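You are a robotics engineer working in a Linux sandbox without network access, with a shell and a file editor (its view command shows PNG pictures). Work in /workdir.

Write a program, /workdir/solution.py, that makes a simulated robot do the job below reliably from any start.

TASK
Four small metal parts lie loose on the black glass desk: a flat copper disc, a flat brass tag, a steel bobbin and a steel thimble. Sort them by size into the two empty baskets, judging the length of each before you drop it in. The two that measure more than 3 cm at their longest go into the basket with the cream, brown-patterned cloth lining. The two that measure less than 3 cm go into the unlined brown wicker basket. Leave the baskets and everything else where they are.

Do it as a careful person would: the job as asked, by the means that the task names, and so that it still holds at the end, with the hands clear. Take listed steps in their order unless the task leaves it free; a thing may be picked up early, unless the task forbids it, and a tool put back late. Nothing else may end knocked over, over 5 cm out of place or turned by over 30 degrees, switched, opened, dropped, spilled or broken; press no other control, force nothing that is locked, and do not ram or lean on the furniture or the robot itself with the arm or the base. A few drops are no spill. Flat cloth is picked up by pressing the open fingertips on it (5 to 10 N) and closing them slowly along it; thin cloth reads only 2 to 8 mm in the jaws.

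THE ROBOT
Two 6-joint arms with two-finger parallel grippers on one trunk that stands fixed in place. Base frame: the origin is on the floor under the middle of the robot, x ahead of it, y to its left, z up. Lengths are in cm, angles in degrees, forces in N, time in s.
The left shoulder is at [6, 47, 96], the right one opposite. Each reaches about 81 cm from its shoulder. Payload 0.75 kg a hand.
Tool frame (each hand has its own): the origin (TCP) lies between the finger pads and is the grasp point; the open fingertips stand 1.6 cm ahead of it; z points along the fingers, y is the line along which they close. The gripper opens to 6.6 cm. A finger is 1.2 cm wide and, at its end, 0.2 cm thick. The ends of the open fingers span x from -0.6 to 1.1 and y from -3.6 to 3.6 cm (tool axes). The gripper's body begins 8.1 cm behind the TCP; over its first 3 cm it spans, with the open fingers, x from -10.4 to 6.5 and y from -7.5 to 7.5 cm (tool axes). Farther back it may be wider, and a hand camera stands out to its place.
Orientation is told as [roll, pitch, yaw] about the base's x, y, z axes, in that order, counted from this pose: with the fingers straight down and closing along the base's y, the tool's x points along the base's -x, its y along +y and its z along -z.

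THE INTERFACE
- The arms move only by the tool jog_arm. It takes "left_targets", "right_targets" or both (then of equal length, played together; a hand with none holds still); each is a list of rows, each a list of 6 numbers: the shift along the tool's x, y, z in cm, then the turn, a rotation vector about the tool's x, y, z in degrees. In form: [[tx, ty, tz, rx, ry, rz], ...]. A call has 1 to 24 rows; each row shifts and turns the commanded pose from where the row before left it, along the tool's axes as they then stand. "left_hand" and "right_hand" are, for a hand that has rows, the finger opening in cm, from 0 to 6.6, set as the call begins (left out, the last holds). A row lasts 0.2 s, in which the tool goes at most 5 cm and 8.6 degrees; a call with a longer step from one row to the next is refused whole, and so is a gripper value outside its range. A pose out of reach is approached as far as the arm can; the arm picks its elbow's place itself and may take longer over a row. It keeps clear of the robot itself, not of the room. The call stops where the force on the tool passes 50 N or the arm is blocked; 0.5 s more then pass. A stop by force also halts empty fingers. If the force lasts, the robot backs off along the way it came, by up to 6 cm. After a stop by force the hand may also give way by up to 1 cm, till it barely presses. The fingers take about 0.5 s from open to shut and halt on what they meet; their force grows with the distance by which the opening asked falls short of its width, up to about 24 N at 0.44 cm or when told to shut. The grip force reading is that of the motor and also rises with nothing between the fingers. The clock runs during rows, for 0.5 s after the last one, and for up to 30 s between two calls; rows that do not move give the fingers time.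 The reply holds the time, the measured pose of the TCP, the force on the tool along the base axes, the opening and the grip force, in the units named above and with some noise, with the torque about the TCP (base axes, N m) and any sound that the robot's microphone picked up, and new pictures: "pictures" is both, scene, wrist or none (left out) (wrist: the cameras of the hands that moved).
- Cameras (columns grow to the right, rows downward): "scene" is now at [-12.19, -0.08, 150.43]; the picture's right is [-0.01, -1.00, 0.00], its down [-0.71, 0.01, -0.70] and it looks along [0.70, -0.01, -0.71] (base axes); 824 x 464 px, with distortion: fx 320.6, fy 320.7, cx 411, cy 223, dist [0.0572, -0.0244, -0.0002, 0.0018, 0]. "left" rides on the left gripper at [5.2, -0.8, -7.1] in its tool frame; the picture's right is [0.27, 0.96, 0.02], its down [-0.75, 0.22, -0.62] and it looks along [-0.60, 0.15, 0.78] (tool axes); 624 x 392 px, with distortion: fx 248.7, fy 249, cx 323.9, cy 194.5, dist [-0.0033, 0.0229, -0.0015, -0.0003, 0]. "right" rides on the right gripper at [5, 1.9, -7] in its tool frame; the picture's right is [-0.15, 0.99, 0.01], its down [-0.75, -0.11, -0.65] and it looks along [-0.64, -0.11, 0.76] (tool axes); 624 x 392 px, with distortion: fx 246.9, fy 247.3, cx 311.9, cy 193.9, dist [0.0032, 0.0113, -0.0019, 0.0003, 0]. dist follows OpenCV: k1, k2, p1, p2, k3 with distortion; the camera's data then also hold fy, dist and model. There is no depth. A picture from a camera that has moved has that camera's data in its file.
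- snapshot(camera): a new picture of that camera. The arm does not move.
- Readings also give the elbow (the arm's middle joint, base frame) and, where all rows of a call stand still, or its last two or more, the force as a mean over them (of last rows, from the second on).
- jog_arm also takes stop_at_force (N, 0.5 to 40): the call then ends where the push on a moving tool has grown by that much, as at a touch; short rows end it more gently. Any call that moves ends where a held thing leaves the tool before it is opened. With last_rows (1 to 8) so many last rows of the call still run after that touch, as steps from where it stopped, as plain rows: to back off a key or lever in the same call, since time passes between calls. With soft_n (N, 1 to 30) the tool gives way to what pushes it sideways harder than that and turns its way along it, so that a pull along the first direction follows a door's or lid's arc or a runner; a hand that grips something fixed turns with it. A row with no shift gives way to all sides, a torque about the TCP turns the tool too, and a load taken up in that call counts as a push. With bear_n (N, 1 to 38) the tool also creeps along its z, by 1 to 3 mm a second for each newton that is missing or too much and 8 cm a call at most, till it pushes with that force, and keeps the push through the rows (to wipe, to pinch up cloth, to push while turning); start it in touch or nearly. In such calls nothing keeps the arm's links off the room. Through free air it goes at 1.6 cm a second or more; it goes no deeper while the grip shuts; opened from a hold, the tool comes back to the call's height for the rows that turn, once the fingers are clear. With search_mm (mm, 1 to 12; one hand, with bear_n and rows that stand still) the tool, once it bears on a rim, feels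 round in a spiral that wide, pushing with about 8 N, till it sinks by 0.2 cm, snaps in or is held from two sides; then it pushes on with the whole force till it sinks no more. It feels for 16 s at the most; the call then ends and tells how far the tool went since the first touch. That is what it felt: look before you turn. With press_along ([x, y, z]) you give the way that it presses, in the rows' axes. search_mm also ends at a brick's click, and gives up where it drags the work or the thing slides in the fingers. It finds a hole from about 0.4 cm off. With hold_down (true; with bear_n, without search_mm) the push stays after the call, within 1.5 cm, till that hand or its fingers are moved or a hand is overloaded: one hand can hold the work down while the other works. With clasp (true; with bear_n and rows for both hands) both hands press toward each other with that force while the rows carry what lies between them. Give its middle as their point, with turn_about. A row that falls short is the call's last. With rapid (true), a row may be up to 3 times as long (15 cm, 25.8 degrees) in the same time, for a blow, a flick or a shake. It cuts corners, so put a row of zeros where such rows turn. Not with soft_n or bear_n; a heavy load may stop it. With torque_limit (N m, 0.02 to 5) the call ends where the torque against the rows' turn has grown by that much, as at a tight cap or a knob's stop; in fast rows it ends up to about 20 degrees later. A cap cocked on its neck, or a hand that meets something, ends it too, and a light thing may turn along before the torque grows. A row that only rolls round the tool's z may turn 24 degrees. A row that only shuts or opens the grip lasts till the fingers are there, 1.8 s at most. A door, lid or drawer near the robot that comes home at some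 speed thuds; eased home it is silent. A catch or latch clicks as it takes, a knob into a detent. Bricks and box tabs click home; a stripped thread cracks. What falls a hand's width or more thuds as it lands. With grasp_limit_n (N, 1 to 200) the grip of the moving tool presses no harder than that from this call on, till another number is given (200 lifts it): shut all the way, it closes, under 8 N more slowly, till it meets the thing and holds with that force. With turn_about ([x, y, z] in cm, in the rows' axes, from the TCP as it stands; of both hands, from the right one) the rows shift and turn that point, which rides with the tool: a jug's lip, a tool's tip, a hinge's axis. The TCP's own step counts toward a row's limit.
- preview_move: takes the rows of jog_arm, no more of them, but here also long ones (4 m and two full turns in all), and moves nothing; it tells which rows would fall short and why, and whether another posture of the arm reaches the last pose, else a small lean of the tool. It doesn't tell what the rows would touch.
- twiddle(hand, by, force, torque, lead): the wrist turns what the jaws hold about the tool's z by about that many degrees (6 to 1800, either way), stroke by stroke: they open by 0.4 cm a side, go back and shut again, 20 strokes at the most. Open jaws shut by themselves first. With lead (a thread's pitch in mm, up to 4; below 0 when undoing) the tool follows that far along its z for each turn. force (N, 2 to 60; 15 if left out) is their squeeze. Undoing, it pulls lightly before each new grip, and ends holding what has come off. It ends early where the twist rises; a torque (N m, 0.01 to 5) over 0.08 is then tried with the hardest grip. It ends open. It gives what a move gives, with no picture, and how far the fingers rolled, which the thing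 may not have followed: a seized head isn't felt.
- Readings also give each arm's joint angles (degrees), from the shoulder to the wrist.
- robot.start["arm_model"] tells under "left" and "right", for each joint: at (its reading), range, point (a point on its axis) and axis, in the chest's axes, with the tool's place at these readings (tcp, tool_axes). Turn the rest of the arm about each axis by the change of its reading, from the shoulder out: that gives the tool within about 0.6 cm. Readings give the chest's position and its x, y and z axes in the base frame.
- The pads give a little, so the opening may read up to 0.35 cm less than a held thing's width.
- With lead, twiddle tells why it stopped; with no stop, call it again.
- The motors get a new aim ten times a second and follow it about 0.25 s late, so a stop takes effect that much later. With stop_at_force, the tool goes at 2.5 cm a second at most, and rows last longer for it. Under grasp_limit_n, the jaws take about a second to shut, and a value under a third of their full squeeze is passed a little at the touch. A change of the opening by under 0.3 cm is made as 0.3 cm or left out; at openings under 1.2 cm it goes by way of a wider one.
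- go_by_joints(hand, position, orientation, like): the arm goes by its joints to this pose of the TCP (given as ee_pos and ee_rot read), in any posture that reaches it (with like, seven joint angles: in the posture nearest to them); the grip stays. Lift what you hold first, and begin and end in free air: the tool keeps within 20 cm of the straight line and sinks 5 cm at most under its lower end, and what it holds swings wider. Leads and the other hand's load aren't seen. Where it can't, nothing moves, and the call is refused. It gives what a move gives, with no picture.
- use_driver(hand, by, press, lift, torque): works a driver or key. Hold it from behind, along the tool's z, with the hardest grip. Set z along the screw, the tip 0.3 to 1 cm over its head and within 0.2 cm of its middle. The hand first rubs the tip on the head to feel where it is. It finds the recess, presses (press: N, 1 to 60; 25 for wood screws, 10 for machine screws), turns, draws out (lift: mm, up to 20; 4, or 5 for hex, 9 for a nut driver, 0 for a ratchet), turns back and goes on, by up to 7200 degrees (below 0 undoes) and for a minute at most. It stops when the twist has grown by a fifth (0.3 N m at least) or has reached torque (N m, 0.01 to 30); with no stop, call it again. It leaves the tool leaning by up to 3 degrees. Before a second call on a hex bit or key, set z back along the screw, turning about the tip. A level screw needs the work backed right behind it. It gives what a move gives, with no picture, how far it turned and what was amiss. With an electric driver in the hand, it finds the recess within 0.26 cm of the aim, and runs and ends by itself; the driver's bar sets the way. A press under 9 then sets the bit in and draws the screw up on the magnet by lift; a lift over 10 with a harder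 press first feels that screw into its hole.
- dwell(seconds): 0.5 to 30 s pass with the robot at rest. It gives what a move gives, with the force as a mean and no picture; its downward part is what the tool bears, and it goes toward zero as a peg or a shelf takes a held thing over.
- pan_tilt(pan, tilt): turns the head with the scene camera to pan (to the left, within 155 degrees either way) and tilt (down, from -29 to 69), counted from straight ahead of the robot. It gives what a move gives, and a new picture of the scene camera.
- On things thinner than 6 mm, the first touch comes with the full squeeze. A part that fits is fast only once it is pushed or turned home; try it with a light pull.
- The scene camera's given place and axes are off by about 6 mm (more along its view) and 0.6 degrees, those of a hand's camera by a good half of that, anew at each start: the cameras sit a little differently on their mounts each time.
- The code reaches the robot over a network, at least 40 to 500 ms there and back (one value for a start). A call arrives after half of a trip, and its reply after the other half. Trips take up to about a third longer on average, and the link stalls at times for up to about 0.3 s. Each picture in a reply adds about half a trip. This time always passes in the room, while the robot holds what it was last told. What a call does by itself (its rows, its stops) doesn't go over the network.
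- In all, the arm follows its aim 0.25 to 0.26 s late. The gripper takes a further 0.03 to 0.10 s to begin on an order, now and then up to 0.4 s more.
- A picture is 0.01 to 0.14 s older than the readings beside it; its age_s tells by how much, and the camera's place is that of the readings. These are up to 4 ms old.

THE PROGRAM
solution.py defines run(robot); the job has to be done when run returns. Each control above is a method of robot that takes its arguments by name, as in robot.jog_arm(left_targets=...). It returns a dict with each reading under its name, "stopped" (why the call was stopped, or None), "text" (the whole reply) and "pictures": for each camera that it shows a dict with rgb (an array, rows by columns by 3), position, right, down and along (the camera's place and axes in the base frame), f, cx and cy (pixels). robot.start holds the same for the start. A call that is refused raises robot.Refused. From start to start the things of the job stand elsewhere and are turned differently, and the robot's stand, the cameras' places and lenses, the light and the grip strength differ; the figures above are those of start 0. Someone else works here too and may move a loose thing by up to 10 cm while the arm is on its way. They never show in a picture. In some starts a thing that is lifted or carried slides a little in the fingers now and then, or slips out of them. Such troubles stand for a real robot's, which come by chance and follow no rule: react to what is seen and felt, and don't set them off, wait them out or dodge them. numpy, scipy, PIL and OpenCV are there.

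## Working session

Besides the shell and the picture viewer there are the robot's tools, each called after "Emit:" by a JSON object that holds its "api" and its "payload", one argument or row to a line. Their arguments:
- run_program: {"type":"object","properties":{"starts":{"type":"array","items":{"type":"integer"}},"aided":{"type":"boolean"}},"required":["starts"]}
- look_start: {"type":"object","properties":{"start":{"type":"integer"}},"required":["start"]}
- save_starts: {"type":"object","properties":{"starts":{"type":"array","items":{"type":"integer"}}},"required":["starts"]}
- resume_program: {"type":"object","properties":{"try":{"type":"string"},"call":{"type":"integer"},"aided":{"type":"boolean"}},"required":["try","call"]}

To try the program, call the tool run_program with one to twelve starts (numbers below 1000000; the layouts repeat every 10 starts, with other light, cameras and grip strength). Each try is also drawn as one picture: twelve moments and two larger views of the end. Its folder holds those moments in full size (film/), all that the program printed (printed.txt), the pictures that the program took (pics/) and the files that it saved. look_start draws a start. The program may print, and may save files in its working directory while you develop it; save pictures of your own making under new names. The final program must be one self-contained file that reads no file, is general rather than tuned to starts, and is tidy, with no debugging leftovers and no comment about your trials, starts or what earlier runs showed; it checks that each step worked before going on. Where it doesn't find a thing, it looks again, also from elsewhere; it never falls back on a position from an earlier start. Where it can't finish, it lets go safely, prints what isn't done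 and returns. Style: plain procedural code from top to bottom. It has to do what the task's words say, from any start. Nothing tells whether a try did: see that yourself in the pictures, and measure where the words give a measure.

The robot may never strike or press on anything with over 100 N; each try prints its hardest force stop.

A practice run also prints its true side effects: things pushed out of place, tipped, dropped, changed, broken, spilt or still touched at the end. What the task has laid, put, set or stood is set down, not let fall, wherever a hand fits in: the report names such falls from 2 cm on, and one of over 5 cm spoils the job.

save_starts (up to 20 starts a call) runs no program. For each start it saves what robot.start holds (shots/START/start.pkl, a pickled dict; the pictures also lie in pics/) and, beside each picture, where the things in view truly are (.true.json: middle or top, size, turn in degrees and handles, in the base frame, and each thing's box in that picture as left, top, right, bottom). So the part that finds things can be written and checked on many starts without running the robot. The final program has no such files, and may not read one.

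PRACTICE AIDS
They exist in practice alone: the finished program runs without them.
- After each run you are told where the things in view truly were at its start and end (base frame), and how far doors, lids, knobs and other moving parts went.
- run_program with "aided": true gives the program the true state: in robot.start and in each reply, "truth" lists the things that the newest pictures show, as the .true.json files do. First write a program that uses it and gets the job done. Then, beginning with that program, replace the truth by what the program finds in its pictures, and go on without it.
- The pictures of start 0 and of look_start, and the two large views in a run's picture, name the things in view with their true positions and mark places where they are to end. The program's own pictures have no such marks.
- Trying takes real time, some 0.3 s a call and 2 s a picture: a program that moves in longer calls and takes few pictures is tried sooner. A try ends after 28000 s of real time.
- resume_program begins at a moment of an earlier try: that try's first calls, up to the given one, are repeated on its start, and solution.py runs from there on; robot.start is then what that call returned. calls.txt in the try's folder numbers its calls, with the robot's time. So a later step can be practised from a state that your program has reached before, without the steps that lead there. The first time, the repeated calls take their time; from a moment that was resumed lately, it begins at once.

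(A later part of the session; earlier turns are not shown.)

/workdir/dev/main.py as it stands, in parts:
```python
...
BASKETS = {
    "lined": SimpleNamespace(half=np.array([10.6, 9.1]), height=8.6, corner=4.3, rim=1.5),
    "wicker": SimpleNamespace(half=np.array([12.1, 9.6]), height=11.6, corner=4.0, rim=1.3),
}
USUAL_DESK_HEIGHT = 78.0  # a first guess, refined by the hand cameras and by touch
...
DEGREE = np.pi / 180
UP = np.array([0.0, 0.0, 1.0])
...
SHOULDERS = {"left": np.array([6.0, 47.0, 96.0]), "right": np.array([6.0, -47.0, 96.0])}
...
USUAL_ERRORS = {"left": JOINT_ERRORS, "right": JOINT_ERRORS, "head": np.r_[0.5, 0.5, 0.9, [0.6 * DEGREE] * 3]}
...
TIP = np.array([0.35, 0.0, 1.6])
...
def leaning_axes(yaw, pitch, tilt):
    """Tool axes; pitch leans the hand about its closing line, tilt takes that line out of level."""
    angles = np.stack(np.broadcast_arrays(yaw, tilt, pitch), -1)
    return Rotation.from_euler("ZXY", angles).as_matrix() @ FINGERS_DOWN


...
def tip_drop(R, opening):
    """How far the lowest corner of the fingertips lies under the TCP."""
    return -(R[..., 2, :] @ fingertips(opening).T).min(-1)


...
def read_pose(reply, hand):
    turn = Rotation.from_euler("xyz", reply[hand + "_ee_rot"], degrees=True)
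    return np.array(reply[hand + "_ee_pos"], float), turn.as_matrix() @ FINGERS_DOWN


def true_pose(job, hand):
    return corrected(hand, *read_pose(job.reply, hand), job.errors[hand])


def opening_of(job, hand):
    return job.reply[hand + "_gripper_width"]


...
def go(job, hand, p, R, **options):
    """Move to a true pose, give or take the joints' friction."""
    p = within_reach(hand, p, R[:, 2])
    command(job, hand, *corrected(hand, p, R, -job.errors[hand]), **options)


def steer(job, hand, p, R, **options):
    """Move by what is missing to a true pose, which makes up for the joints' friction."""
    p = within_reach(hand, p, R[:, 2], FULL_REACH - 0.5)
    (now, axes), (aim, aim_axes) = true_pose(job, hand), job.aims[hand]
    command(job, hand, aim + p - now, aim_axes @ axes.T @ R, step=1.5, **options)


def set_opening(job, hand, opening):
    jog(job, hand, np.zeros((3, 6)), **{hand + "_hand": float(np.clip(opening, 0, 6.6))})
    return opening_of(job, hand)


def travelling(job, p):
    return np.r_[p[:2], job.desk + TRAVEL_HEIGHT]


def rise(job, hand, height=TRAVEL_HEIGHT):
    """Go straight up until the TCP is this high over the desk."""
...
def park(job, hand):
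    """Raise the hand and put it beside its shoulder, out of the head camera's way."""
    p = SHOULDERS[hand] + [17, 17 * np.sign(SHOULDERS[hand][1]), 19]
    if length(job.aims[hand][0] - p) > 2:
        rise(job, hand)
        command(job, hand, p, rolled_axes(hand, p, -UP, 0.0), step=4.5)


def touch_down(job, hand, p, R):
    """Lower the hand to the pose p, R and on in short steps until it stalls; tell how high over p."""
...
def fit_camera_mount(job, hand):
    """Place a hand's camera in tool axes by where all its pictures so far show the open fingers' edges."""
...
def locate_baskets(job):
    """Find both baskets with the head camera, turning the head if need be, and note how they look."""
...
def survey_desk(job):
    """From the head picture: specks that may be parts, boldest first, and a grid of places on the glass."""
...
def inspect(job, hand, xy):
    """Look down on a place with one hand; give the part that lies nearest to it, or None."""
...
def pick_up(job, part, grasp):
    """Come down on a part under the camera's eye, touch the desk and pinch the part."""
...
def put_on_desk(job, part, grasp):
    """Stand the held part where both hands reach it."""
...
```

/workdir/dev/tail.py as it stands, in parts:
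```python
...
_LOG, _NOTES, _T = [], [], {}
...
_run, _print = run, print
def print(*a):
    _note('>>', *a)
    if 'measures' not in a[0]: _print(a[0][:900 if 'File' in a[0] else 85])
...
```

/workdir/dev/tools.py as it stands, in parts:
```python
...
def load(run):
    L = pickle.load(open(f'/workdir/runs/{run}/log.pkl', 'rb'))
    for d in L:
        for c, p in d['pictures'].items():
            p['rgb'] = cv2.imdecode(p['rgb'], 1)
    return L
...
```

```bash
cd /workdir/dev; cp main.py old/main_009.py; cat mk.sh; cat ed.py; cat > exp1.py <<'E'

def _run(robot):
    job = SimpleNamespace(
        robot=robot, reply=robot.start, aims={hand: read_pose(robot.start, hand) for hand in SHOULDERS},
        desk=USUAL_DESK_HEIGHT, errors={name: np.zeros(6) for name in USUAL_ERRORS},
        mounts={}, finger_pictures=dict.fromkeys(SHOULDERS, 0), parts=[], untouched=[], touches=[],
        leads=[], empty_places=[], setbacks=[], put=dict.fromkeys(BASKETS, 0), slipped_in=dict.fromkeys(BASKETS, 0))
    for hand in SHOULDERS:
        fit_camera_mount(job, hand); park(job, hand)
    locate_baskets(job); job.survey = survey_desk(job)
    hand='left'
    def tr(n):
        robot.snapshot(camera=hand); t=_T[n]; return str((t['centre'], t.get('tilt'), t.get('yaw')))
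    def drag(n, angles, by):
        rise(job,hand); set_opening(job,hand,6.6)
        part=inspect(job,hand,np.array(_T[n]['centre'][:2]))
        if not part: print(n,'not found'); return
        R=leaning_axes(*np.array(angles)*DEGREE)
        p=(np.r_[part.xy,0]-R@TIP)*[1,1,0]+UP*(job.desk+tip_drop(R,0)+(0.35 if part.length>3 else 1.2))
        rise(job,hand); go(job,hand,travelling(job,p),R); set_opening(job,hand,0); go(job,hand,p+UP*6,R)
        a=tr(n)
        h=touch_down(job,hand,p,R)
        q,Q=true_pose(job,hand)
        F=[]
        for k in range(1,6):
            steer(job,hand,q+np.r_[by,0]*k/5-UP*.1,Q); F.append((round(job.reply[hand+'_force'][2]),round(float(true_pose(job,hand)[0][2]-q[2]),2)))
        moved=true_pose(job,hand)[0]-q
        rise(job,hand,10); set_opening(job,hand,6.6)
        _print(n,angles,by,'h %.2f'%h,moved,F,a,tr(n))
    drag('brass fob',(0,-25,0),(-6,-3))
    drag('steel bobbin',(90,-10,-30),(-6,3))
    drag('copper disc',(90,-10,-30),(-6,0))
    n='thimble'
    rise(job,hand); set_opening(job,hand,6.6)
    part=inspect(job,hand,np.array(_T[n]['centre'][:2]))
    angles=np.array([88,-19,-37])*DEGREE
    grasp=SimpleNamespace(hand=hand,R=leaning_axes(*angles),angles=angles*[1,1,0],price=1)
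    job.setbacks.append(part.xy)
    pick_up(job,part,grasp); _print('picked',opening_of(job,hand),tr(n))
    rise(job,hand); _print('up',opening_of(job,hand),tr(n))
    put_on_desk(job,part,grasp); set_opening(job,hand,6.6); _print('down',tr(n))
    drag(n,(90,-10,-30),(-3,5))
    drag(n,(0,0,0),(4,3))
    rise(job,hand); set_opening(job,hand,6.6)
    part=inspect(job,hand,np.array(_T[n]['centre'][:2]))
E
cat main.py tail.py exp1.py > ../solution.py
```

```text
cd /workdir && cat dev/main.py dev/tail.py > solution.py && python -c "import ast;ast.parse(open('solution.py').read())" && wc -l dev/main.py
import re
class Src:
    def __init__(s,f='/workdir/dev/main.py'): s.f=f; s.t=open(f).read()
    def fn(s,name,new=''):
        m=re.search(r'^def %s\(.*?\n(?=\n\n|\Z)(\n\n)?'%name,s.t,re.S|re.M); assert m,name
        s.t=s.t[:m.start()]+(new.strip('\n')+'\n'+(m[1] or '') if new else '')+s.t[m.end():]
    def rep(s,a,b):
        assert s.t.count(a)==1,(s.t.count(a),a); s.t=s.t.replace(a,b)
    def save(s): open(s.f,'w').write(s.t)
```

Emit:
{"api": "run_program", "payload": {
  "starts": [3,13],
  "aided": true
}}

```text
start 3: the program ran to its end; ended at 3 s after 1 calls; force stops 0; side effects: none; picture: runs/010_start3/film.png
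truly, at the start (base frame, cm): thimble middle [66.4, 18.6, 80.0], turned 118.0 degrees; wicker basket middle [63.3, -15.7, 84.6], turned -21.0 degrees; steel bobbin middle [41.1, 18.5, 79.4], turned -54.0 degrees; brass fob middle [44.8, 8.9, 79.0], turned 22.0 degrees; lined basket middle [63.9, 30.4, 83.1], turned 2.0 degrees; copper disc middle [47.3, 32.8, 78.9], turned 114.0 degrees
truly, at the end (base frame, cm): thimble middle [66.4, 18.6, 80.0], turned 118.0 degrees; wicker basket middle [63.3, -15.7, 84.6], turned -21.0 degrees; steel bobbin middle [41.1, 18.5, 79.4], turned -54.0 degrees; brass fob middle [44.8, 8.9, 79.0], turned 22.0 degrees; lined basket middle [63.9, 30.4, 83.1], turned 2.0 degrees; copper disc middle [47.3, 32.8, 78.9], turned 114.0 degrees
Traceback (most recent call last):
  File "solution.py", line 1086, in run
    try: _run(_Proxy(robot))
         ~~~~^^^^^^^^^^^^^^^
  File "solution.py", line 1100, in _run
    fit_camera_mount(job, hand); park(job, hand)
    ~~~~~~~~~~~~~~~~^^^^^^^^^^^
  File "solution.py", line 361, in fit_camera_mount
    view = view_of(job.reply["pictures"][hand])
                   ~~~~~~~~~~~~~~~~~~~~~^^^^^^
KeyError: 'right'

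2 calls 3 pics

start 13: the program ran to its end; ended at 3 s after 1 calls; force stops 0; side effects: none; picture: runs/010_start13/film.png
truly, at the start (base frame, cm): thimble middle [66.4, 18.6, 80.0], turned 118.0 degrees; wicker basket middle [63.3, -15.7, 84.6], turned -21.0 degrees; steel bobbin middle [41.1, 18.4, 79.4], turned -54.0 degrees; brass fob middle [44.8, 8.9, 79.0], turned 22.0 degrees; lined basket middle [63.9, 30.4, 83.1], turned 2.0 degrees; copper disc middle [47.3, 32.8, 78.9], turned 114.0 degrees
truly, at the end (base frame, cm): thimble middle [66.4, 18.6, 80.0], turned 118.0 degrees; wicker basket middle [63.3, -15.7, 84.6], turned -21.0 degrees; steel bobbin middle [41.1, 18.4, 79.4], turned -54.0 degrees; brass fob middle [44.8, 8.9, 79.0], turned 22.0 degrees; lined basket middle [63.9, 30.4, 83.1], turned 2.0 degrees; copper disc middle [47.3, 32.8, 78.9], turned 114.0 degrees
Traceback (most recent call last):
  File "solution.py", line 1086, in run
    try: _run(_Proxy(robot))
         ~~~~^^^^^^^^^^^^^^^
  File "solution.py", line 1100, in _run
    fit_camera_mount(job, hand); park(job, hand)
    ~~~~~~~~~~~~~~~~^^^^^^^^^^^
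  File "solution.py", line 361, in fit_camera_mount
    view = view_of(job.reply["pictures"][hand])
                   ~~~~~~~~~~~~~~~~~~~~~^^^^^^
KeyError: 'right'

2 calls 3 pics
```

```bash
cd /workdir/dev; sed -i 's/        fit_camera_mount(job, hand); park(job, hand)/        fit_camera_mount(job, hand)\n    for hand in SHOULDERS: park(job, hand)/' exp1.py; cat main.py tail.py exp1.py > ../solution.py
```

```text
(no output)
```

Emit:
{"api": "run_program", "payload": {
  "starts": [3,13],
  "aided": true
}}

```text
start 3: the program ran to its end; ended at 214 s after 122 calls; force stops 0; side effects: lined basket tipped; lined basket was pushed out of place; picture: runs/011_start3/film.png
truly, at the start (base frame, cm): thimble middle [66.4, 18.6, 80.0], turned 118.0 degrees; wicker basket middle [63.3, -15.7, 84.6], turned -21.0 degrees; steel bobbin middle [41.1, 18.5, 79.4], turned -54.0 degrees; brass fob middle [44.8, 8.9, 79.0], turned 22.0 degrees; lined basket middle [63.9, 30.4, 83.1], turned 2.0 degrees; copper disc middle [47.3, 32.8, 78.9], turned 114.0 degrees
truly, at the end (base frame, cm): thimble middle [67.4, 18.6, 80.0], turned 119.0 degrees; wicker basket middle [63.3, -15.7, 84.6], turned -21.0 degrees; steel bobbin middle [40.8, 20.7, 79.4], turned -107.0 degrees; brass fob middle [38.4, 6.2, 79.0], turned 21.0 degrees; lined basket middle [64.5, 28.3, 87.2], turned -19.0 degrees; copper disc middle [45.6, 24.3, 78.9], turned 115.0 degrees; white cloth middle [100.4, 24.8, 77.9], its own corners [[113.9, 34.4, 66.6], [81.1, 37.7, 75.9], [86.2, 6.4, 78.8], [120.1, 12.1, 78.8]], 83% lying open; fabric bag middle [106.3, 5.0, 83.9]
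brass fob (0, -25, 0) (-6, -3) h 0.33 [-5.97 -2.96 -0.03] [(9, 0.01), (8, -0.01), (9, -0.02), (10, -0.02), (11, -0.03)] ([44.8, 8.9, 79.0], 0, 22.0) ([38.4, 6.2, 79.0], 0, 21.0)
steel bobbin (90, -10, -30) (-6, 3) h 0.30 [-6.01  2.82 -0.09] [(11, 0.0), (-3, -1.16), (-6, -1.12), (-8, -0.32), (-8, -0.09)] ([41.1, 18.5, 79.4], 0, -54.0) ([40.8, 20.7, 79.4], 0, -107.0)
copper disc (90, -10, -30) (-6, 0) h -0.12 [-3.77  0.18  0.07] [(2, 0.02), (2, 0.02), (0, 0.04), (-1, 0.04), (-2, 0.07)] ([47.3, 32.8, 78.9], 0, 114.0) ([45.6, 24.3, 78.9], 0, 115.0)
Traceback (most recent call last):
  File "solution.py", line 1086, in run
    try: _run(_Proxy(robot))
         ~~~~^^^^^^^^^^^^^^^
  File "solution.py", line 1131, in _run
    pick_up(job,part,grasp); _print('picked',opening_of(job,hand),tr(n))
    ~~~~~~~^^^^^^^^^^^^^^^^
  File "solution.py", line 1067, in g
    t = _time.process_time(); out = f(*a, **k); after(out, _time.process_time() - t, *a, **k); return out
                                    ~^^^^^^^^^
  File "solution.py", line 906, in pick_up
    raise StepFailed("the fingers did not close on the part")
<run_path>.StepFailed: the fingers did not close on the part

123 calls 36 pics

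start 13: the program ran to its end; ended at 248 s after 134 calls; force stops 0; side effects: lined basket tipped; lined basket was pushed out of place; picture: runs/011_start13/film.png
truly, at the start (base frame, cm): thimble middle [66.4, 18.6, 80.0], turned 118.0 degrees; wicker basket middle [63.3, -15.7, 84.6], turned -21.0 degrees; steel bobbin middle [41.1, 18.4, 79.4], turned -54.0 degrees; brass fob middle [44.8, 8.9, 79.0], turned 22.0 degrees; lined basket middle [63.9, 30.4, 83.1], turned 2.0 degrees; copper disc middle [47.3, 32.8, 78.9], turned 114.0 degrees
truly, at the end (base frame, cm): thimble middle [68.2, 18.5, 80.0], turned 116.0 degrees; wicker basket middle [63.3, -15.7, 84.6], turned -21.0 degrees; steel bobbin middle [38.1, 20.4, 79.4], turned -54.0 degrees; brass fob middle [38.6, 6.5, 79.0], turned 22.0 degrees; lined basket middle [64.1, 25.5, 87.2], turned -5.0 degrees; copper disc middle [43.4, 35.0, 78.9], turned 95.0 degrees; white cloth middle [100.4, 24.8, 77.9], its own corners [[113.9, 34.3, 66.6], [81.1, 37.6, 75.9], [86.2, 6.4, 78.8], [120.1, 12.1, 78.8]], 83% lying open; fabric bag middle [106.3, 5.0, 83.9]
brass fob (0, -25, 0) (-6, -3) h 0.57 [-5.87 -3.01 -0.02] [(11, -0.03), (11, -0.04), (12, -0.03), (11, -0.01), (11, -0.02)] ([44.8, 8.9, 79.0], 0, 22.0) ([38.6, 6.5, 79.0], 0, 22.0)
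steel bobbin (90, -10, -30) (-6, 3) h 0.44 [-2.75  1.75  0.02] [(10, -0.0), (6, -0.03), (7, -0.02), (4, -0.01), (2, 0.02)] ([41.1, 18.4, 79.4], 0, -54.0) ([38.1, 20.4, 79.4], 0, -54.0)
copper disc (90, -10, -30) (-6, 0) h 0.22 [-6.03  0.13 -0.2 ] [(4, -0.04), (2, -0.0), (0, -0.0), (-2, -0.24), (-6, -0.2)] ([47.3, 32.8, 78.9], 0, 114.0) ([43.4, 35.0, 78.9], 0, 95.0)
Traceback (most recent call last):
  File "solution.py", line 1086, in run
    try: _run(_Proxy(robot))
         ~~~~^^^^^^^^^^^^^^^
  File "solution.py", line 1131, in _run
    pick_up(job,part,grasp); _print('picked',opening_of(job,hand),tr(n))
    ~~~~~~~^^^^^^^^^^^^^^^^
  File "solution.py", line 1067, in g
    t = _time.process_time(); out = f(*a, **k); after(out, _time.process_time() - t, *a, **k); return out
                                    ~^^^^^^^^^
  File "solution.py", line 906, in pick_up
    raise StepFailed("the fingers did not close on the part")
<run_path>.StepFailed: the fingers did not close on the part

135 calls 36 pics
```

```bash
cd /workdir; grep -v -e '   cal ' runs/011_start3/notes.txt | cut -c1-200| head -60; grep -v -e '   cal ' -e ' sight' runs/011_start13/notes.txt | cut -c1-200| head -40
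```

```text
  3 head l [3.3 2. ] q0.94 w [2.7 0.9] q0.98
  6   sight [ 0.14 -0.11] 6.33 2.82 h 17.39
  7   sight [-0.02  0.04] 6.10 2.75 h 19.10
  9   sight [0.16 0.38] 6.31 2.87 h 8.12
  9 inspect left [44.8  8.9] brass fob [0.22 0.34] 5.98 2.72 1 True l [0.2 0.3] q0.94 w [-0.2  0.6] q0.98
 21   touch [ 0.19 -0.09  0.33] [-0.5  0.1 -0.1] [-10.1, 12.2, 10.2]
 30    TRUE MOVE  brass fob [44.8, 8.9, 79.0] [38.4, 6.2, 79.0] [6.0, 2.6, 0.4] 21.00
 35   sight [ 0.05 -0.08] 2.30 2.25 h 18.41
 36   sight [-0.03  0.03] 2.31 2.19 h 19.28
 38   sight [0. 0.] 2.25 2.25 h 8.07
 38 inspect left [41.1 18.5] steel bobbin [0.24 0.26] 2.25 2.25 1 True l [0.3 0.4] q0.94 w [-0.1  0.6] q0.98
 50   touch [ 0.31 -0.04  0.3 ] [-0.6  0.1  0.7] [-9.4, 9.5, 11.5]
 63    TRUE MOVE  steel bobbin [41.1, 18.5, 79.4] [40.8, 20.7, 79.4] [2.1, 2.1, 1.2] -107.00
 69   sight [-0.05 -0.11] 3.67 3.62 h 17.72
 70   sight [0. 0.] 3.62 3.62 h 17.99
 72   sight [-0.03 -0.06] 3.62 3.56 h 8.31
 72 inspect left [47.3 32.8] copper disc [0.08 0.39] 3.62 3.62 0 False l [0.  0.3] q0.94 w [-0.3  0.6] q0.98
 86   touch [ 0.05  0.04 -0.12] [ 0.3 -0.1 -0.1] [-3.7, -1.2, 13.1]
 97    TRUE MOVE  copper disc [47.3, 32.8, 78.9] [45.6, 24.3, 78.9] [3.6, 3.6, 0.3] 115.00
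106   sight [ 0.02 -0.08] 2.17 1.94 h 12.92
107   sight MISS h 14.71
109   sight [ 0.02 -0.04] 2.35 1.96 h 10.24
109 inspect left [66.4 18.6] thimble [0.17 0.24] 2.31 1.90 0 True l [-0.1  0.1] q0.94 w [-0.4  0.5] q0.98
114    TRUE MOVE pick_up lined basket [63.9, 30.4, 83.1] [63.8, 31.4, 83.1] [21.3, 18.3, 8.6] 1.00
114   sight MISS h 13.47
115    TRUE MOVE pick_up lined basket [63.8, 31.4, 83.1] [64.7, 29.3, 85.8] [21.3, 18.3, 8.6] 2.00
115   sight [0.1  0.28] 2.67 2.18 h 10.73
120   touch [-0.26 -1.    0.64] [ 0.1  1.5 -0.2] [-16.1, 12.3, -1.9]
122 >> Traceback (most recent call last):
  File "solution.py", line 1086, in run
    try: _run(_Proxy(robot))
         ~~~~^^^^^^^^^^^^^^^
  File "solution.py", line 1131, in _run
    pick_up(job,part,grasp); _print('picked',opening_of(job,hand),tr(n))
    ~~~~~~~^^^^^^^^^^^^^^^^
  File "solution.py", line 1067, in g
    t = _time.process_time(); out = f(*a, **k); after(out, _time.process_time() - t, *a, **k); return out
                                    ~^^^^^^^^^
  File "solution.py", line 906, in pick_up
    raise StepFailed("the fingers did not close on the part")
<run_path>.StepFailed: the fingers did not close on the part

  3 head l [-0.6  1.2] q0.95 w [-0.3  1.5] q1.00
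 10 inspect left [44.8  8.9] brass fob [-0.08  0.4 ] 6.07 2.82 0 True l [0.1 0.6] q0.95 w [0.4 0.8] q1.00
 23   touch [ 0.3  -0.23  0.57] [ 0.4 -0.7 -0.4] [3.0, -2.3, 9.7]
 32    TRUE MOVE  brass fob [44.8, 8.9, 79.0] [38.6, 6.5, 79.0] [6.0, 2.6, 0.4] 22.00
 40 inspect left [41.1 18.4] steel bobbin [-0.17  0.24] 2.31 2.31 1 True l [-0.   0.6] q0.95 w [0.3 0.9] q1.00
 53   touch [ 0.26 -0.04  0.44] [-0.9 -0.2  1. ] [-9.4, 8.2, 9.7]
 64    TRUE MOVE  steel bobbin [41.1, 18.4, 79.4] [38.1, 20.4, 79.4] [2.1, 2.1, 1.2] -54.00
 77 inspect left [47.3 32.8] copper disc [-0.24  0.23] 3.62 3.56 3 False l [0.  0.4] q0.95 w [0.3 0.8] q1.00
 91   touch [ 0.37 -0.22  0.22] [0.4 0.2 0.2] [-10.5, 4.0, 10.9]
104    TRUE MOVE  copper disc [47.3, 32.8, 78.9] [43.4, 35.0, 78.9] [3.6, 3.6, 0.3] 95.00
116 inspect left [66.4 18.6] thimble [0.06 0.14] 2.31 2.06 1 True l [-0.2  0.3] q0.95 w [0.2 0.7] q1.00
132   touch [ 0.03 -0.14  0.62] [ 1.1  0.4 -0.1] [27.6, -19.8, -3.1]
134 >> Traceback (most recent call last):
  File "solution.py", line 1086, in run
    try: _run(_Proxy(robot))
         ~~~~^^^^^^^^^^^^^^^
  File "solution.py", line 1131, in _run
    pick_up(job,part,grasp); _print('picked',opening_of(job,hand),tr(n))
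    ~~~~~~~^^^^^^^^^^^^^^^^
  File "solution.py", line 1067, in g
    t = _time.process_time(); out = f(*a, **k); after(out, _time.process_time() - t, *a, **k); return out
                                    ~^^^^^^^^^
  File "solution.py", line 906, in pick_up
    raise StepFailed("the fingers did not close on the part")
<run_path>.StepFailed: the fingers did not close on the part
```

View /workdir/runs/011_start13/film.png

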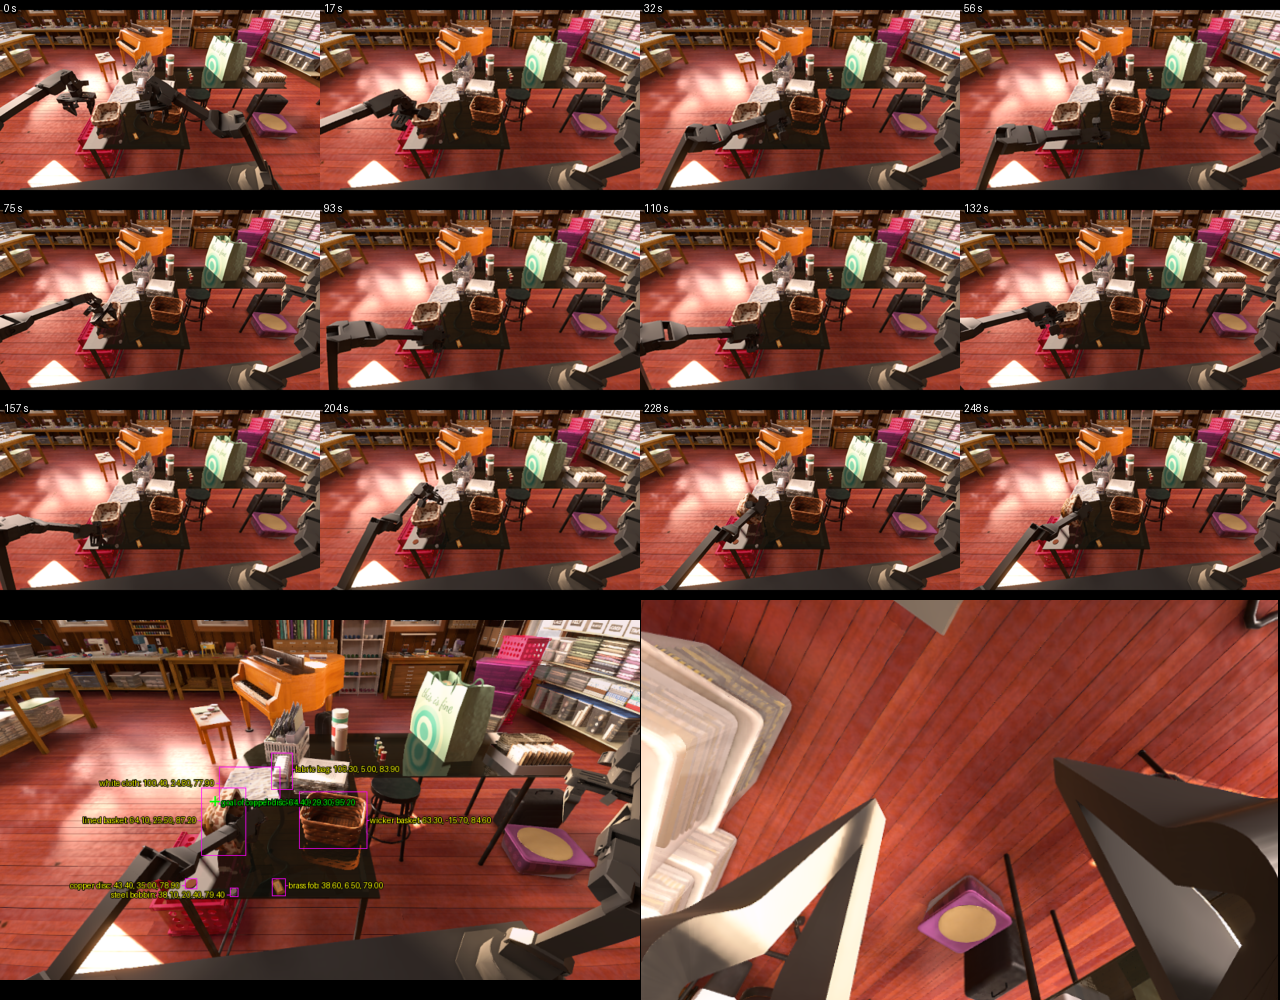

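```bash
cd /workdir/dev; cat > aim.py <<'E'
import sys,pickle
from main import *
np.set_printoptions(precision=1, suppress=True, linewidth=220)
L=pickle.load(open(f'/workdir/runs/{sys.argv[1]}/log.pkl','rb')); a,b=map(int,sys.argv[2:4])
A={h:read_pose(L[0],h) for h in SHOULDERS}
for i,d in enumerate(L):
    for h in SHOULDERS:
        rows=d['kw'].get(h+'_targets')
        if rows:
            p,R=A[h]
            for r in rows: p=p+R@r[:3]; R=R@Rotation.from_rotvec(r[3:],degrees=True).as_matrix()
            m=read_pose(d,h)
            A[h]=m if d['stopped'] else (p,R)
            if a<=i<=b: print(i,h[0],d['tag'],len(rows),m[0],'aim-meas',p-m[0],Rotation.from_matrix(m[1].T@R).as_rotvec(degrees=True),np.array(d[h+'_joint angles']),np.array(d[h+'_force']),[l for l in d['text'].split('\n') if not any(l.startswith(k) for k in ('left_','right_','time','chest','head','truth'))][:2])
E
python aim.py 011_start3 44 116 | cut -c1-330
```

```text
45 l touch_down 4 [40.1 18.6 84. ] aim-meas [-0.2  0.1 -0.8] [-0.8 -0.3  0.4] [ 52.1  23.7   0.  107.7 -41.7  45.9 173.8] [ 1.  -3.   5.7] ["left joints allow a turn about the tool's z of: [350.0, 0.0]"]
46 l touch_down 3 [40.  18.6 82.1] aim-meas [-0.1  0.2 -0.6] [-0.3 -0.5  0.1] [ 52.   26.1   0.  108.  -42.3  43.9 175.2] [-4.6  4.7  4.1] ["left joints allow a turn about the tool's z of: [350.0, 0.0]"]
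47 l touch_down 2 [40.  18.7 81.8] aim-meas [ 0.   0.2 -0.6] [-0.1 -0.2 -0.1] [ 52.   26.5   0.  108.  -42.3  43.9 175.2] [-3.9  2.4  5.4] ["left joints allow a turn about the tool's z of: [350.0, 0.0]"]
48 l touch_down 2 [40.  18.8 81.4] aim-meas [ 0.   0.1 -0.6] [-0.  -0.1 -0.1] [ 51.8  27.    0.  108.  -42.6  43.6 175.4] [-6.4  6.2  5.3] ["left joints allow a turn about the tool's z of: [350.0, 0.0]"]
49 l touch_down 2 [40.2 18.8 81.4] aim-meas [-0.2  0.2 -0.8] [-0.1 -0.2 -0.2] [ 51.7  27.1   0.  107.9 -42.9  43.4 175.5] [-10.1   9.9   7.6] ["left joints allow a turn about the tool's z of: [350.0, 0.0]"]
50 l touch_down 2 [40.4 18.7 81.4] aim-meas [-0.3  0.2 -1.1] [-0.2 -0.3 -0.2] [ 51.5  27.3   0.  107.6 -42.9  43.2 175.3] [-9.4  9.5 11.5] ["left joints allow a turn about the tool's z of: [350.0, 0.0]"]
51 l  2 [40.4 18.7 81.4] aim-meas [-1.6  0.8 -1.2] [-0.2 -0.3 -0.2] [ 51.5  27.3   0.  107.6 -42.9  43.2 175.3] [-9.3  9.1 11.1] ['left hand out of reach, approached as far as the arm can: row 1 (row 1: joint 6 at its end (1 is at the shoulder); short by 1.6 cm and 1.0 degrees)', "left joints allow a turn about the tool's z of: 
52 l  24 [39.6 18.8 81.2] aim-meas [-1.9  1.3 -1.1] [ 0.3  0.7 -0.3] [ 52.3  26.7   0.  109.3 -43.9  42.6   8.3] [ 6.  -5.8  5.4] ["left joints allow a turn about the tool's z of: [180.0, -160.0]"]
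53 l  24 [38.2 19.9 80.3] aim-meas [-1.7  0.8 -0.2] [ 0.3  0.4 -0. ] [  52.9   26.1    0.   112.7  -44.7   41.7 -158.1] [ 5.4 -4.7 -1.4] ["left joints allow a turn about the tool's z of: [10.0, -330.0]"]
54 l  4 [38.  20.  80.2] aim-meas [-1.6  0.7 -0.1] [0.1 0.4 3.7] [  53.2   26.1    0.   113.2  -45.5   41.7 -175.4] [  9.3 -10.7  -3.1] ['left hand out of reach, approached as far as the arm can: row 3 (row 3: joint 6 at its end (1 is at the shoulder); short by 0.1 cm and 4.0 degrees)', "left joints allow a turn about the tool's
55 l  3 [37.3 20.4 80.3] aim-meas [-2.1  0.9  0.9] [-0.2  1.   5.4] [  54.    25.1    0.   115.3  -47.    41.2 -175.1] [ 10.6 -12.6  -5.5] ['left hand out of reach, approached as far as the arm can: row 2 (row 2: joint 6 at its end (1 is at the shoulder); short by 0.8 cm and 2.0 degrees)', "left joints allow a turn about the too
56 l  3 [35.3 21.2 81.1] aim-meas [-1.9  0.9  1.1] [-0.2  1.2  5.3] [  55.6   21.5    0.   119.5  -46.7   41.1 -175.5] [  8.9 -11.5  -7.5] ["left joints allow a turn about the tool's z of: [0.0, -350.0]"]
57 l  2 [34.3 21.6 81.3] aim-meas [-1.9  1.1  1.1] [-0.1  1.3  5.2] [  56.4   20.     0.   121.5  -46.8   41.1 -174.5] [  9.4 -12.3  -8. ] ["left joints allow a turn about the tool's z of: [0.0, -350.0]"]
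58 l rise 24 [34.8 21.4 82.3] aim-meas [-1.4  0.8  1.3] [-0.5 -1.2  4.3] [ 56.1  19.3   0.  119.7 -44.3  43.4  -7.1] [-2.   3.9 -7.4] ["left joints allow a turn about the tool's z of: [160.0, -180.0]"]
59 l rise 24 [35.5 21.  83.2] aim-meas [-1.3  0.7  1.4] [1.  1.1 4.3] [ 55.5  19.2   0.  117.2 -42.2  45.6 160.9] [ -1.    1.3 -10.1] ["left joints allow a turn about the tool's z of: [330.0, -10.0]"]
60 l rise 4 [35.6 20.9 83.5] aim-meas [-1.3  0.7  1.4] [ 0.7  1.3 -3. ] [ 55.4  19.1   0.  116.7 -41.8  46.  175.2] [-1.7  2.1 -9.8] ['left hand out of reach, approached as far as the arm can: row 3 (row 3: joint 6 at its end (1 is at the shoulder); short by 0.1 cm and 7.0 degrees)', "left joints allow a turn about the tool's z 
61 l rise 3 [35.7 20.8 86.9] aim-meas [-1.4  0.8  1.5] [ 0.8  1.7 -2.4] [ 55.4  14.9   0.  114.8 -38.2  50.8 170.3] [ -0.5   0.6 -10.5] ["left joints allow a turn about the tool's z of: [340.0, 0.0]"]
62 l set_opening 3 [35.8 20.7 87. ] aim-meas [-1.4  0.8  1.4] [ 0.9  1.5 -2.5] [ 55.3  14.8   0.  114.7 -38.   50.8 170. ] [ 1.  -1.8 -8.5] ["left joints allow a turn about the tool's z of: [340.0, 0.0]"]
64 l rise 5 [37.4 19.5 90.8] aim-meas [-1.6  1.2  1.3] [ 0.9  0.9 -2.3] [ 54.3  14.2   0.  106.5 -33.6  58.5 159.9] [-2.7  3.3 -8.4] ["left joints allow a turn about the tool's z of: [330.0, -10.0]"]
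65 l rise 4 [37.4 19.5 95.7] aim-meas [-1.6  1.1  1.6] [ 1.   1.3 -2.2] [ 54.3  10.3   0.  101.7 -31.2  66.1 154.5] [-0.1  0.3 -9.9] ["left joints allow a turn about the tool's z of: [330.0, -20.0]"]
66 l set_opening 3 [37.4 19.5 95.7] aim-meas [-1.6  1.1  1.6] [ 1.   1.3 -2.3] [ 54.3  10.3   0.  101.7 -31.2  66.1 154.4] [ -0.1  -0.1 -10. ] ["left joints allow a turn about the tool's z of: [330.0, -20.0]"]
67 l inspect 24 [44.9 27.  97.4] aim-meas [-1.7  1.6 -0. ] [ 0.4 -0.1 -2. ] [ 37.8  13.1   0.   92.9 -25.2  71.1 -51.5] [-13.3  10.4  -4.3] ["left joints allow a turn about the tool's z of: [120.0, -220.0]"]
68 l inspect 7 [46.9 29.1 97.3] aim-meas [-1.8  1.6 -0. ] [ 0.1 -0.2 -1.6] [  33.7   15.5    0.    89.3  -24.    73.1 -104.8] [-15.8  10.   -5.7] ["left joints allow a turn about the tool's z of: [70.0, -280.0]"]
69 l inspect/measure 3 [44.8 25.5 96.1] aim-meas [-1.9  1.4  1.3] [-1.5  0.8 -1.8] [  38.7   15.1    0.    92.1  -23.7   69.7 -110.5] [ 15.7 -11.7   0.8] ["left joints allow a turn about the tool's z of: [60.0, -280.0]"]
70 l inspect/measure 4 [45.8 32.9 96.4] aim-meas [-2.2  1.8  1. ] [-1.   1.  -1.8] [  29.     8.5    0.   100.8  -23.1   63.5 -118.8] [ 14.8 -10.5   1.2] ["left joints allow a turn about the tool's z of: [50.0, -290.0]"]
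71 l inspect/measure 3 [46.9 30.2 97.2] aim-meas [-1.8  1.3  0.1] [ 0.2  0.2 -1.4] [  31.6   11.4    0.    95.2  -23.1   65.6 -117. ] [-13.8  10.6  -4.7] ["left joints allow a turn about the tool's z of: [50.0, -290.0]"]
72 l inspect/measure 5 [47.  29.9 86.7] aim-meas [-2.   1.8 -0.8] [ 0.7 -0.1 -1.5] [  31.9   20.2    0.   104.4  -28.4   49.2 -107.1] [ 3.1 -2.1  7.4] ["left joints allow a turn about the tool's z of: [60.0, -280.0]"]
73 l rise 7 [48.9 28.5 91.3] aim-meas [-1.9  1.4  0.7] [-0.9  0.5 -1.6] [  32.2   20.3    0.    94.   -24.7   59.4 -114.6] [-9.   7.2 -4.9] ["left joints allow a turn about the tool's z of: [60.0, -290.0]"]
74 l rise 4 [49.  28.2 95.7] aim-meas [-1.9  1.6  1.8] [-1.5  1.4 -2.3] [  32.3   18.3    0.    88.   -22.5   67.6 -119.1] [ -0.7   0.9 -10.3] ["left joints allow a turn about the tool's z of: [50.0, -290.0]"]
75 l  24 [48.7 30.1 96.3] aim-meas [-2.1  1.8  1.2] [ 0.7 -1.4 -2.3] [ 30.7  11.4   0.   98.3 -26.   56.6  57.9] [ 15.6 -10.3  -0.3] ["left joints allow a turn about the tool's z of: [230.0, -110.0]"]
76 l  11 [48.5 31.2 96.3] aim-meas [-2.1  1.7  1.2] [ 1.3  0.4 -2.1] [ 29.7   8.6   0.  103.1 -28.2  51.4 135.3] [11.6 -7.7 -1. ] ["left joints allow a turn about the tool's z of: [310.0, -40.0]"]
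77 l set_opening 3 [48.5 31.4 96.3] aim-meas [-2.1  1.6  1.2] [ 1.3  0.5 -1.8] [ 29.6   8.6   0.  103.2 -28.4  51.4 135.6] [15.9 -8.5  0.6] ["left joints allow a turn about the tool's z of: [310.0, -40.0]"]
78 l  5 [48.7 31.3 86.9] aim-meas [-2.3  1.8 -0.6] [-0.5 -0.8 -1.4] [ 29.6  17.    0.  112.1 -40.   35.1 151.3] [ 2.6 -2.2  7.3] ["left joints allow a turn about the tool's z of: [320.0, -20.0]"]
80 l touch_down 5 [46.2 33.1 83.2] aim-meas [-2.2  1.7 -0.6] [-0.5 -0.6 -1.3] [ 29.3  18.1   0.  120.1 -49.9  29.5 164.4] [ 2.5 -2.8  6.2] ["left joints allow a turn about the tool's z of: [340.0, -10.0]"]
81 l touch_down 3 [46.4 33.1 81.4] aim-meas [-2.2  1.7 -0.4] [-0.6 -0.6 -1.4] [ 29.2  20.9   0.  120.1 -54.2  27.6 169.1] [ 2.5 -3.5  5.9] ["left joints allow a turn about the tool's z of: [340.0, 0.0]"]
82 l touch_down 2 [46.4 33.1 81.2] aim-meas [-2.3  1.7 -0.5] [-0.6 -0.5 -1.3] [ 29.2  21.3   0.  120.1 -54.8  27.4 169.8] [ 2.7 -3.2  6.1] ["left joints allow a turn about the tool's z of: [340.0, 0.0]"]
83 l touch_down 2 [46.3 33.1 80.8] aim-meas [-2.3  1.7 -0.4] [-0.6 -0.5 -1.3] [ 29.2  21.7   0.  120.4 -55.9  27.1 171. ] [ 3.  -3.2  5.3] ["left joints allow a turn about the tool's z of: [340.0, 0.0]"]
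84 l touch_down 2 [46.3 33.1 80.6] aim-meas [-2.3  1.7 -0.5] [-0.6 -0.5 -1.2] [ 29.2  22.1   0.  120.4 -56.4  27.  171.7] [ 1.7 -2.4  6.1] ["left joints allow a turn about the tool's z of: [340.0, 0.0]"]
85 l touch_down 2 [46.3 33.1 80.3] aim-meas [-2.3  1.7 -0.5] [-0.6 -0.5 -1.2] [ 29.2  22.7   0.  120.4 -57.4  26.6 172.8] [ 2.  -2.9  6.4] ["left joints allow a turn about the tool's z of: [350.0, 0.0]"]
86 l touch_down 2 [46.4 33.2 80.2] aim-meas [-2.3  1.6 -0.8] [-0.8 -0.4 -1.1] [ 29.2  22.7   0.  120.4 -58.1  26.6 173.6] [-3.7 -1.2 13.1] ["left joints allow a turn about the tool's z of: [350.0, 0.0]"]
87 l  2 [46.  33.2 80.2] aim-meas [-3.2  1.6 -0.9] [-1.3 -0.7 -1.1] [ 29.4  22.3   0.  121.5 -60.2  26.2 175.9] [20.9 -7.   2.4] ["left joints allow a turn about the tool's z of: [350.0, 0.0]"]
88 l  3 [46.  33.2 80.2] aim-meas [-5.3  1.6 -1. ] [-1.9 -0.9 -0.9] [ 29.5  22.2   0.  121.7 -60.6  26.1 176.4] [21.7 -6.5  2.1] ['left hand out of reach, approached as far as the arm can: row 1 (row 1: joint 6 at its end (1 is at the shoulder); short by 1.1 cm and 0.0 degrees)', "left joints allow a turn about the tool's z of: 
89 l  4 [43.9 33.3 80.3] aim-meas [-6.4  1.4 -1.1] [-0.9 -0.9 -1. ] [ 30.8  20.1   0.  124.9 -58.7  26.6 176.1] [20.7 -5.3  0.3] ['left hand out of reach, approached as far as the arm can: row 3 (row 3: joint 6 at its end (1 is at the shoulder); short by 1.2 cm and 1.0 degrees)', "left joints allow a turn about the tool's z of: 
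90 l  3 [43.3 33.4 80.3] aim-meas [-8.2  1.2 -1.3] [ 0.3 -0.9 -1.1] [ 31.1  19.5   0.  125.9 -58.5  26.6 176.2] [20.3 -4.1 -1.1] ['left hand out of reach, approached as far as the arm can: row 1 (row 1: joint 6 at its end (1 is at the shoulder); short by 0.7 cm and 1.0 degrees)', "left joints allow a turn about the tool's z of: 
91 l  3 [42.6 33.4 80.3] aim-meas [-10.4   1.   -1.5] [ 2.2 -0.8 -1.4] [ 31.7  18.7   0.  126.9 -57.5  26.8 175.9] [19.  -3.6 -1.7] ['left hand out of reach, approached as far as the arm can: row 1 (row 1: joint 6 at its end (1 is at the shoulder); short by 0.9 cm and 1.0 degrees)', "left joints allow a turn about the tool's z o
92 l rise 24 [42.2 33.3 80.3] aim-meas [-5.2  0.6  1.1] [   0.6    3.5 -168.9] [ 31.7  18.5   0.  126.7 -54.2  27.2 175.4] [ 3.5  2.7 -1.7] ['left hand out of reach, approached as far as the arm can: row 1 (row 1: joint 6 at its end (1 is at the shoulder); short by 0.2 cm and 4.0 degrees)', "left joints allow a turn about the to
93 l rise 24 [42.2 33.3 80.3] aim-meas [-0.2  0.   3.8] [ 1.9 -0.2 25.5] [ 31.6  18.4   0.  126.6 -52.8  27.3 175.3] [ 1.9 -0.1 -2.3] ['left hand out of reach, approached as far as the arm can: row 1 (row 1: joint 6 at its end (1 is at the shoulder); short by 0.3 cm and 6.0 degrees)', "left joints allow a turn about the tool's z
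94 l rise 4 [42.1 33.2 80.3] aim-meas [0.5 0.1 4.1] [2.7 0.  7.1] [ 31.4  18.4   0.  126.2 -50.2  27.3 175.7] [ 1.6 -1.4 -2.1] ['left hand out of reach, approached as far as the arm can: row 1 (row 1: joint 6 at its end (1 is at the shoulder); short by 0.1 cm and 4.0 degrees)', "left joints allow a turn about the tool's z of: [3
95 l rise 4 [41.6 33.6 83.4] aim-meas [ 1.  -0.3  5.1] [4.1 0.9 7.1] [ 31.2  13.1   0.  125.5 -40.4  32.6 164.8] [ -0.7   0.2 -11.3] ["left joints allow a turn about the tool's z of: [340.0, -10.0]"]
96 l set_opening 3 [41.7 33.6 83.5] aim-meas [ 0.9 -0.4  5. ] [4.  0.9 7. ] [ 31.1  12.9   0.  125.3 -40.2  32.6 164.3] [ 4.1 -3.6 -8.5] ["left joints allow a turn about the tool's z of: [340.0, -10.0]"]
98 l rise 3 [40.8 33.8 85.3] aim-meas [ 1.  -0.3  5.2] [4.  1.  6.8] [ 30.4   9.8   0.  123.9 -30.3  38.2 160.7] [ -1.1   0.9 -10.2] ["left joints allow a turn about the tool's z of: [330.0, -10.0]"]
99 l rise 5 [41.5 34.2 92.4] aim-meas [ 0.3 -0.7  5.1] [4.  1.1 7.1] [ 29.2   1.9   0.  117.8 -23.5  50.1 150.4] [  0.1  -0.9 -10.3] ["left joints allow a turn about the tool's z of: [320.0, -20.0]"]
100 l set_opening 3 [41.5 34.2 92.4] aim-meas [ 0.3 -0.7  5.1] [4.  1.1 7.1] [ 29.2   1.9   0.  117.8 -23.5  50.1 150.4] [ 0.5 -1.1 -9.4] ["left joints allow a turn about the tool's z of: [320.0, -20.0]"]
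101 l inspect/rise 4 [41.3 34.6 91.5] aim-meas [ 0.1 -0.4  3.4] [ 2.4 -0.8  7.3] [ 27.4   2.5   0.  118.2 -20.2  49.  154.1] [ 1.3 -2.1  6.9] ["left joints allow a turn about the tool's z of: [330.0, -20.0]"]
102 l inspect/rise 3 [41.  34.9 92.4] aim-meas [ 0.5 -0.7  5.1] [4.  0.8 7. ] [ 27.1   2.1   0.  116.6 -18.8  53.  152. ] [ -1.2  -0.6 -10.1] ["left joints allow a turn about the tool's z of: [320.0, -20.0]"]
103 l inspect 10 [64.8 22.6 93.8] aim-meas [-1.3 -3.6  4. ] [ 0.6 -0.4  7.7] [ 20.4  44.7   0.   48.    7.7  62.8 161.7] [-29.5   9.9  -4.7] ["left joints allow a turn about the tool's z of: [330.0, -10.0]"]
104 l inspect/rise 5 [65.7 26.1 90.9] aim-meas [-0.9 -3.6  4.8] [ 0.7 -0.1  7.8] [ 16.3  44.8   0.   53.2  11.   58.3 163.3] [17.3 -6.6  4. ] ["left joints allow a turn about the tool's z of: [340.0, -10.0]"]
105 l inspect/rise 3 [65.5 26.2 91.7] aim-meas [-0.7 -3.6  6.1] [1.1 0.9 8.2] [ 16.3  44.8   0.   51.6  10.8  60.9 164. ] [-11.9   3.   -8.2] ["left joints allow a turn about the tool's z of: [340.0, -10.0]"]
106 l inspect/measure 4 [61.4 21.9 91.7] aim-meas [-1.6 -3.3  6. ] [0.9 1.5 8.7] [ 22.3  38.5   0.   62.7   7.4  55.2 163.9] [ 26.3 -10.7   0.4] ["left joints allow a turn about the tool's z of: [340.0, -10.0]"]
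107 l inspect/measure 4 [65.9 25.5 93.5] aim-meas [-0.9 -3.6  4.3] [ 0.4 -0.3  8.5] [ 17.2  44.5   0.   49.    9.4  61.7 158.6] [-29.7   8.4  -5.1] ["left joints allow a turn about the tool's z of: [330.0, -10.0]"]
108 l inspect/measure 3 [65.  22.6 93.6] aim-meas [-1.3 -3.7  4.1] [ 0.2 -0.4  8.3] [ 20.3  44.7   0.   48.4   7.8  61.6 162.1] [-4.3  1.8  2.8] ["left joints allow a turn about the tool's z of: [330.0, -10.0]"]
109 l inspect/measure 3 [66.3 22.  89. ] aim-meas [-1.3 -3.7  4.2] [ 0.2 -0.1  8.2] [ 20.5  50.5   0.   46.2   7.8  58.1 161.9] [-27.8  10.7  -0.8] ["left joints allow a turn about the tool's z of: [330.0, -10.0]"]
110 l pick_up/rise 5 [66.8 24.4 87.7] aim-meas [-0.5 -2.5  5.6] [1.4 0.  8.1] [ 17.5  50.5   0.   48.9  11.2  56.4 164.9] [ 28.  -11.4   3.2] ["left joints allow a turn about the tool's z of: [340.0, -10.0]"]
111 l pick_up/rise 4 [66.  25.9 90.3] aim-meas [-0.7 -3.6  7.2] [1.2 1.9 8.4] [ 16.5  47.3   0.   49.3  10.4  61.3 165. ] [-1.8 -0.8 -8.8] ["left joints allow a turn about the tool's z of: [340.0, -10.0]"]
112 l pick_up 11 [64.9 23.7 93. ] aim-meas [-1.2 -3.6  4.2] [4.4 1.1 7.2] [ 31.   50.5   0.   42.  -33.   71.7 139.1] [-28.5  18.5  -4.3] ["left joints allow a turn about the tool's z of: [310.0, -30.0]"]
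113 l pick_up/set_opening 3 [64.9 23.8 93.1] aim-meas [-1.2 -3.6  4.1] [4.2 1.3 7.2] [ 31.   50.5   0.   42.  -33.3  71.7 139.1] [-18.6  12.3  -1. ] ["left joints allow a turn about the tool's z of: [310.0, -30.0]"]
114 l pick_up 2 [65.2 23.6 91.7] aim-meas [-1.2 -3.6  4.1] [4.5 1.4 6.8] [ 31.   52.5   0.   40.7 -33.3  71.5 139.2] [-26.7  16.7  -1.3] ["left joints allow a turn about the tool's z of: [310.0, -30.0]"]
115 l pick_up 4 [66.5 20.1 89. ] aim-meas [-1.3 -1.  -0.2] [ 0.8 -1.5  7.7] [ 33.1  59.1   0.   34.2 -34.7  68.  142.3] [-16.1  -0.1  19.9] ["left joints allow a turn about the tool's z of: [310.0, -30.0]"]
116 l pick_up 5 [66.  20.9 81.3] aim-meas [-1.5 -3.1  2.9] [4.  1.4 6.6] [ 33.6  67.2   0.   32.8 -38.1  67.8 139.2] [-33.9  22.2  12.5] ["left joints allow a turn about the tool's z of: [310.0, -30.0]"]
```

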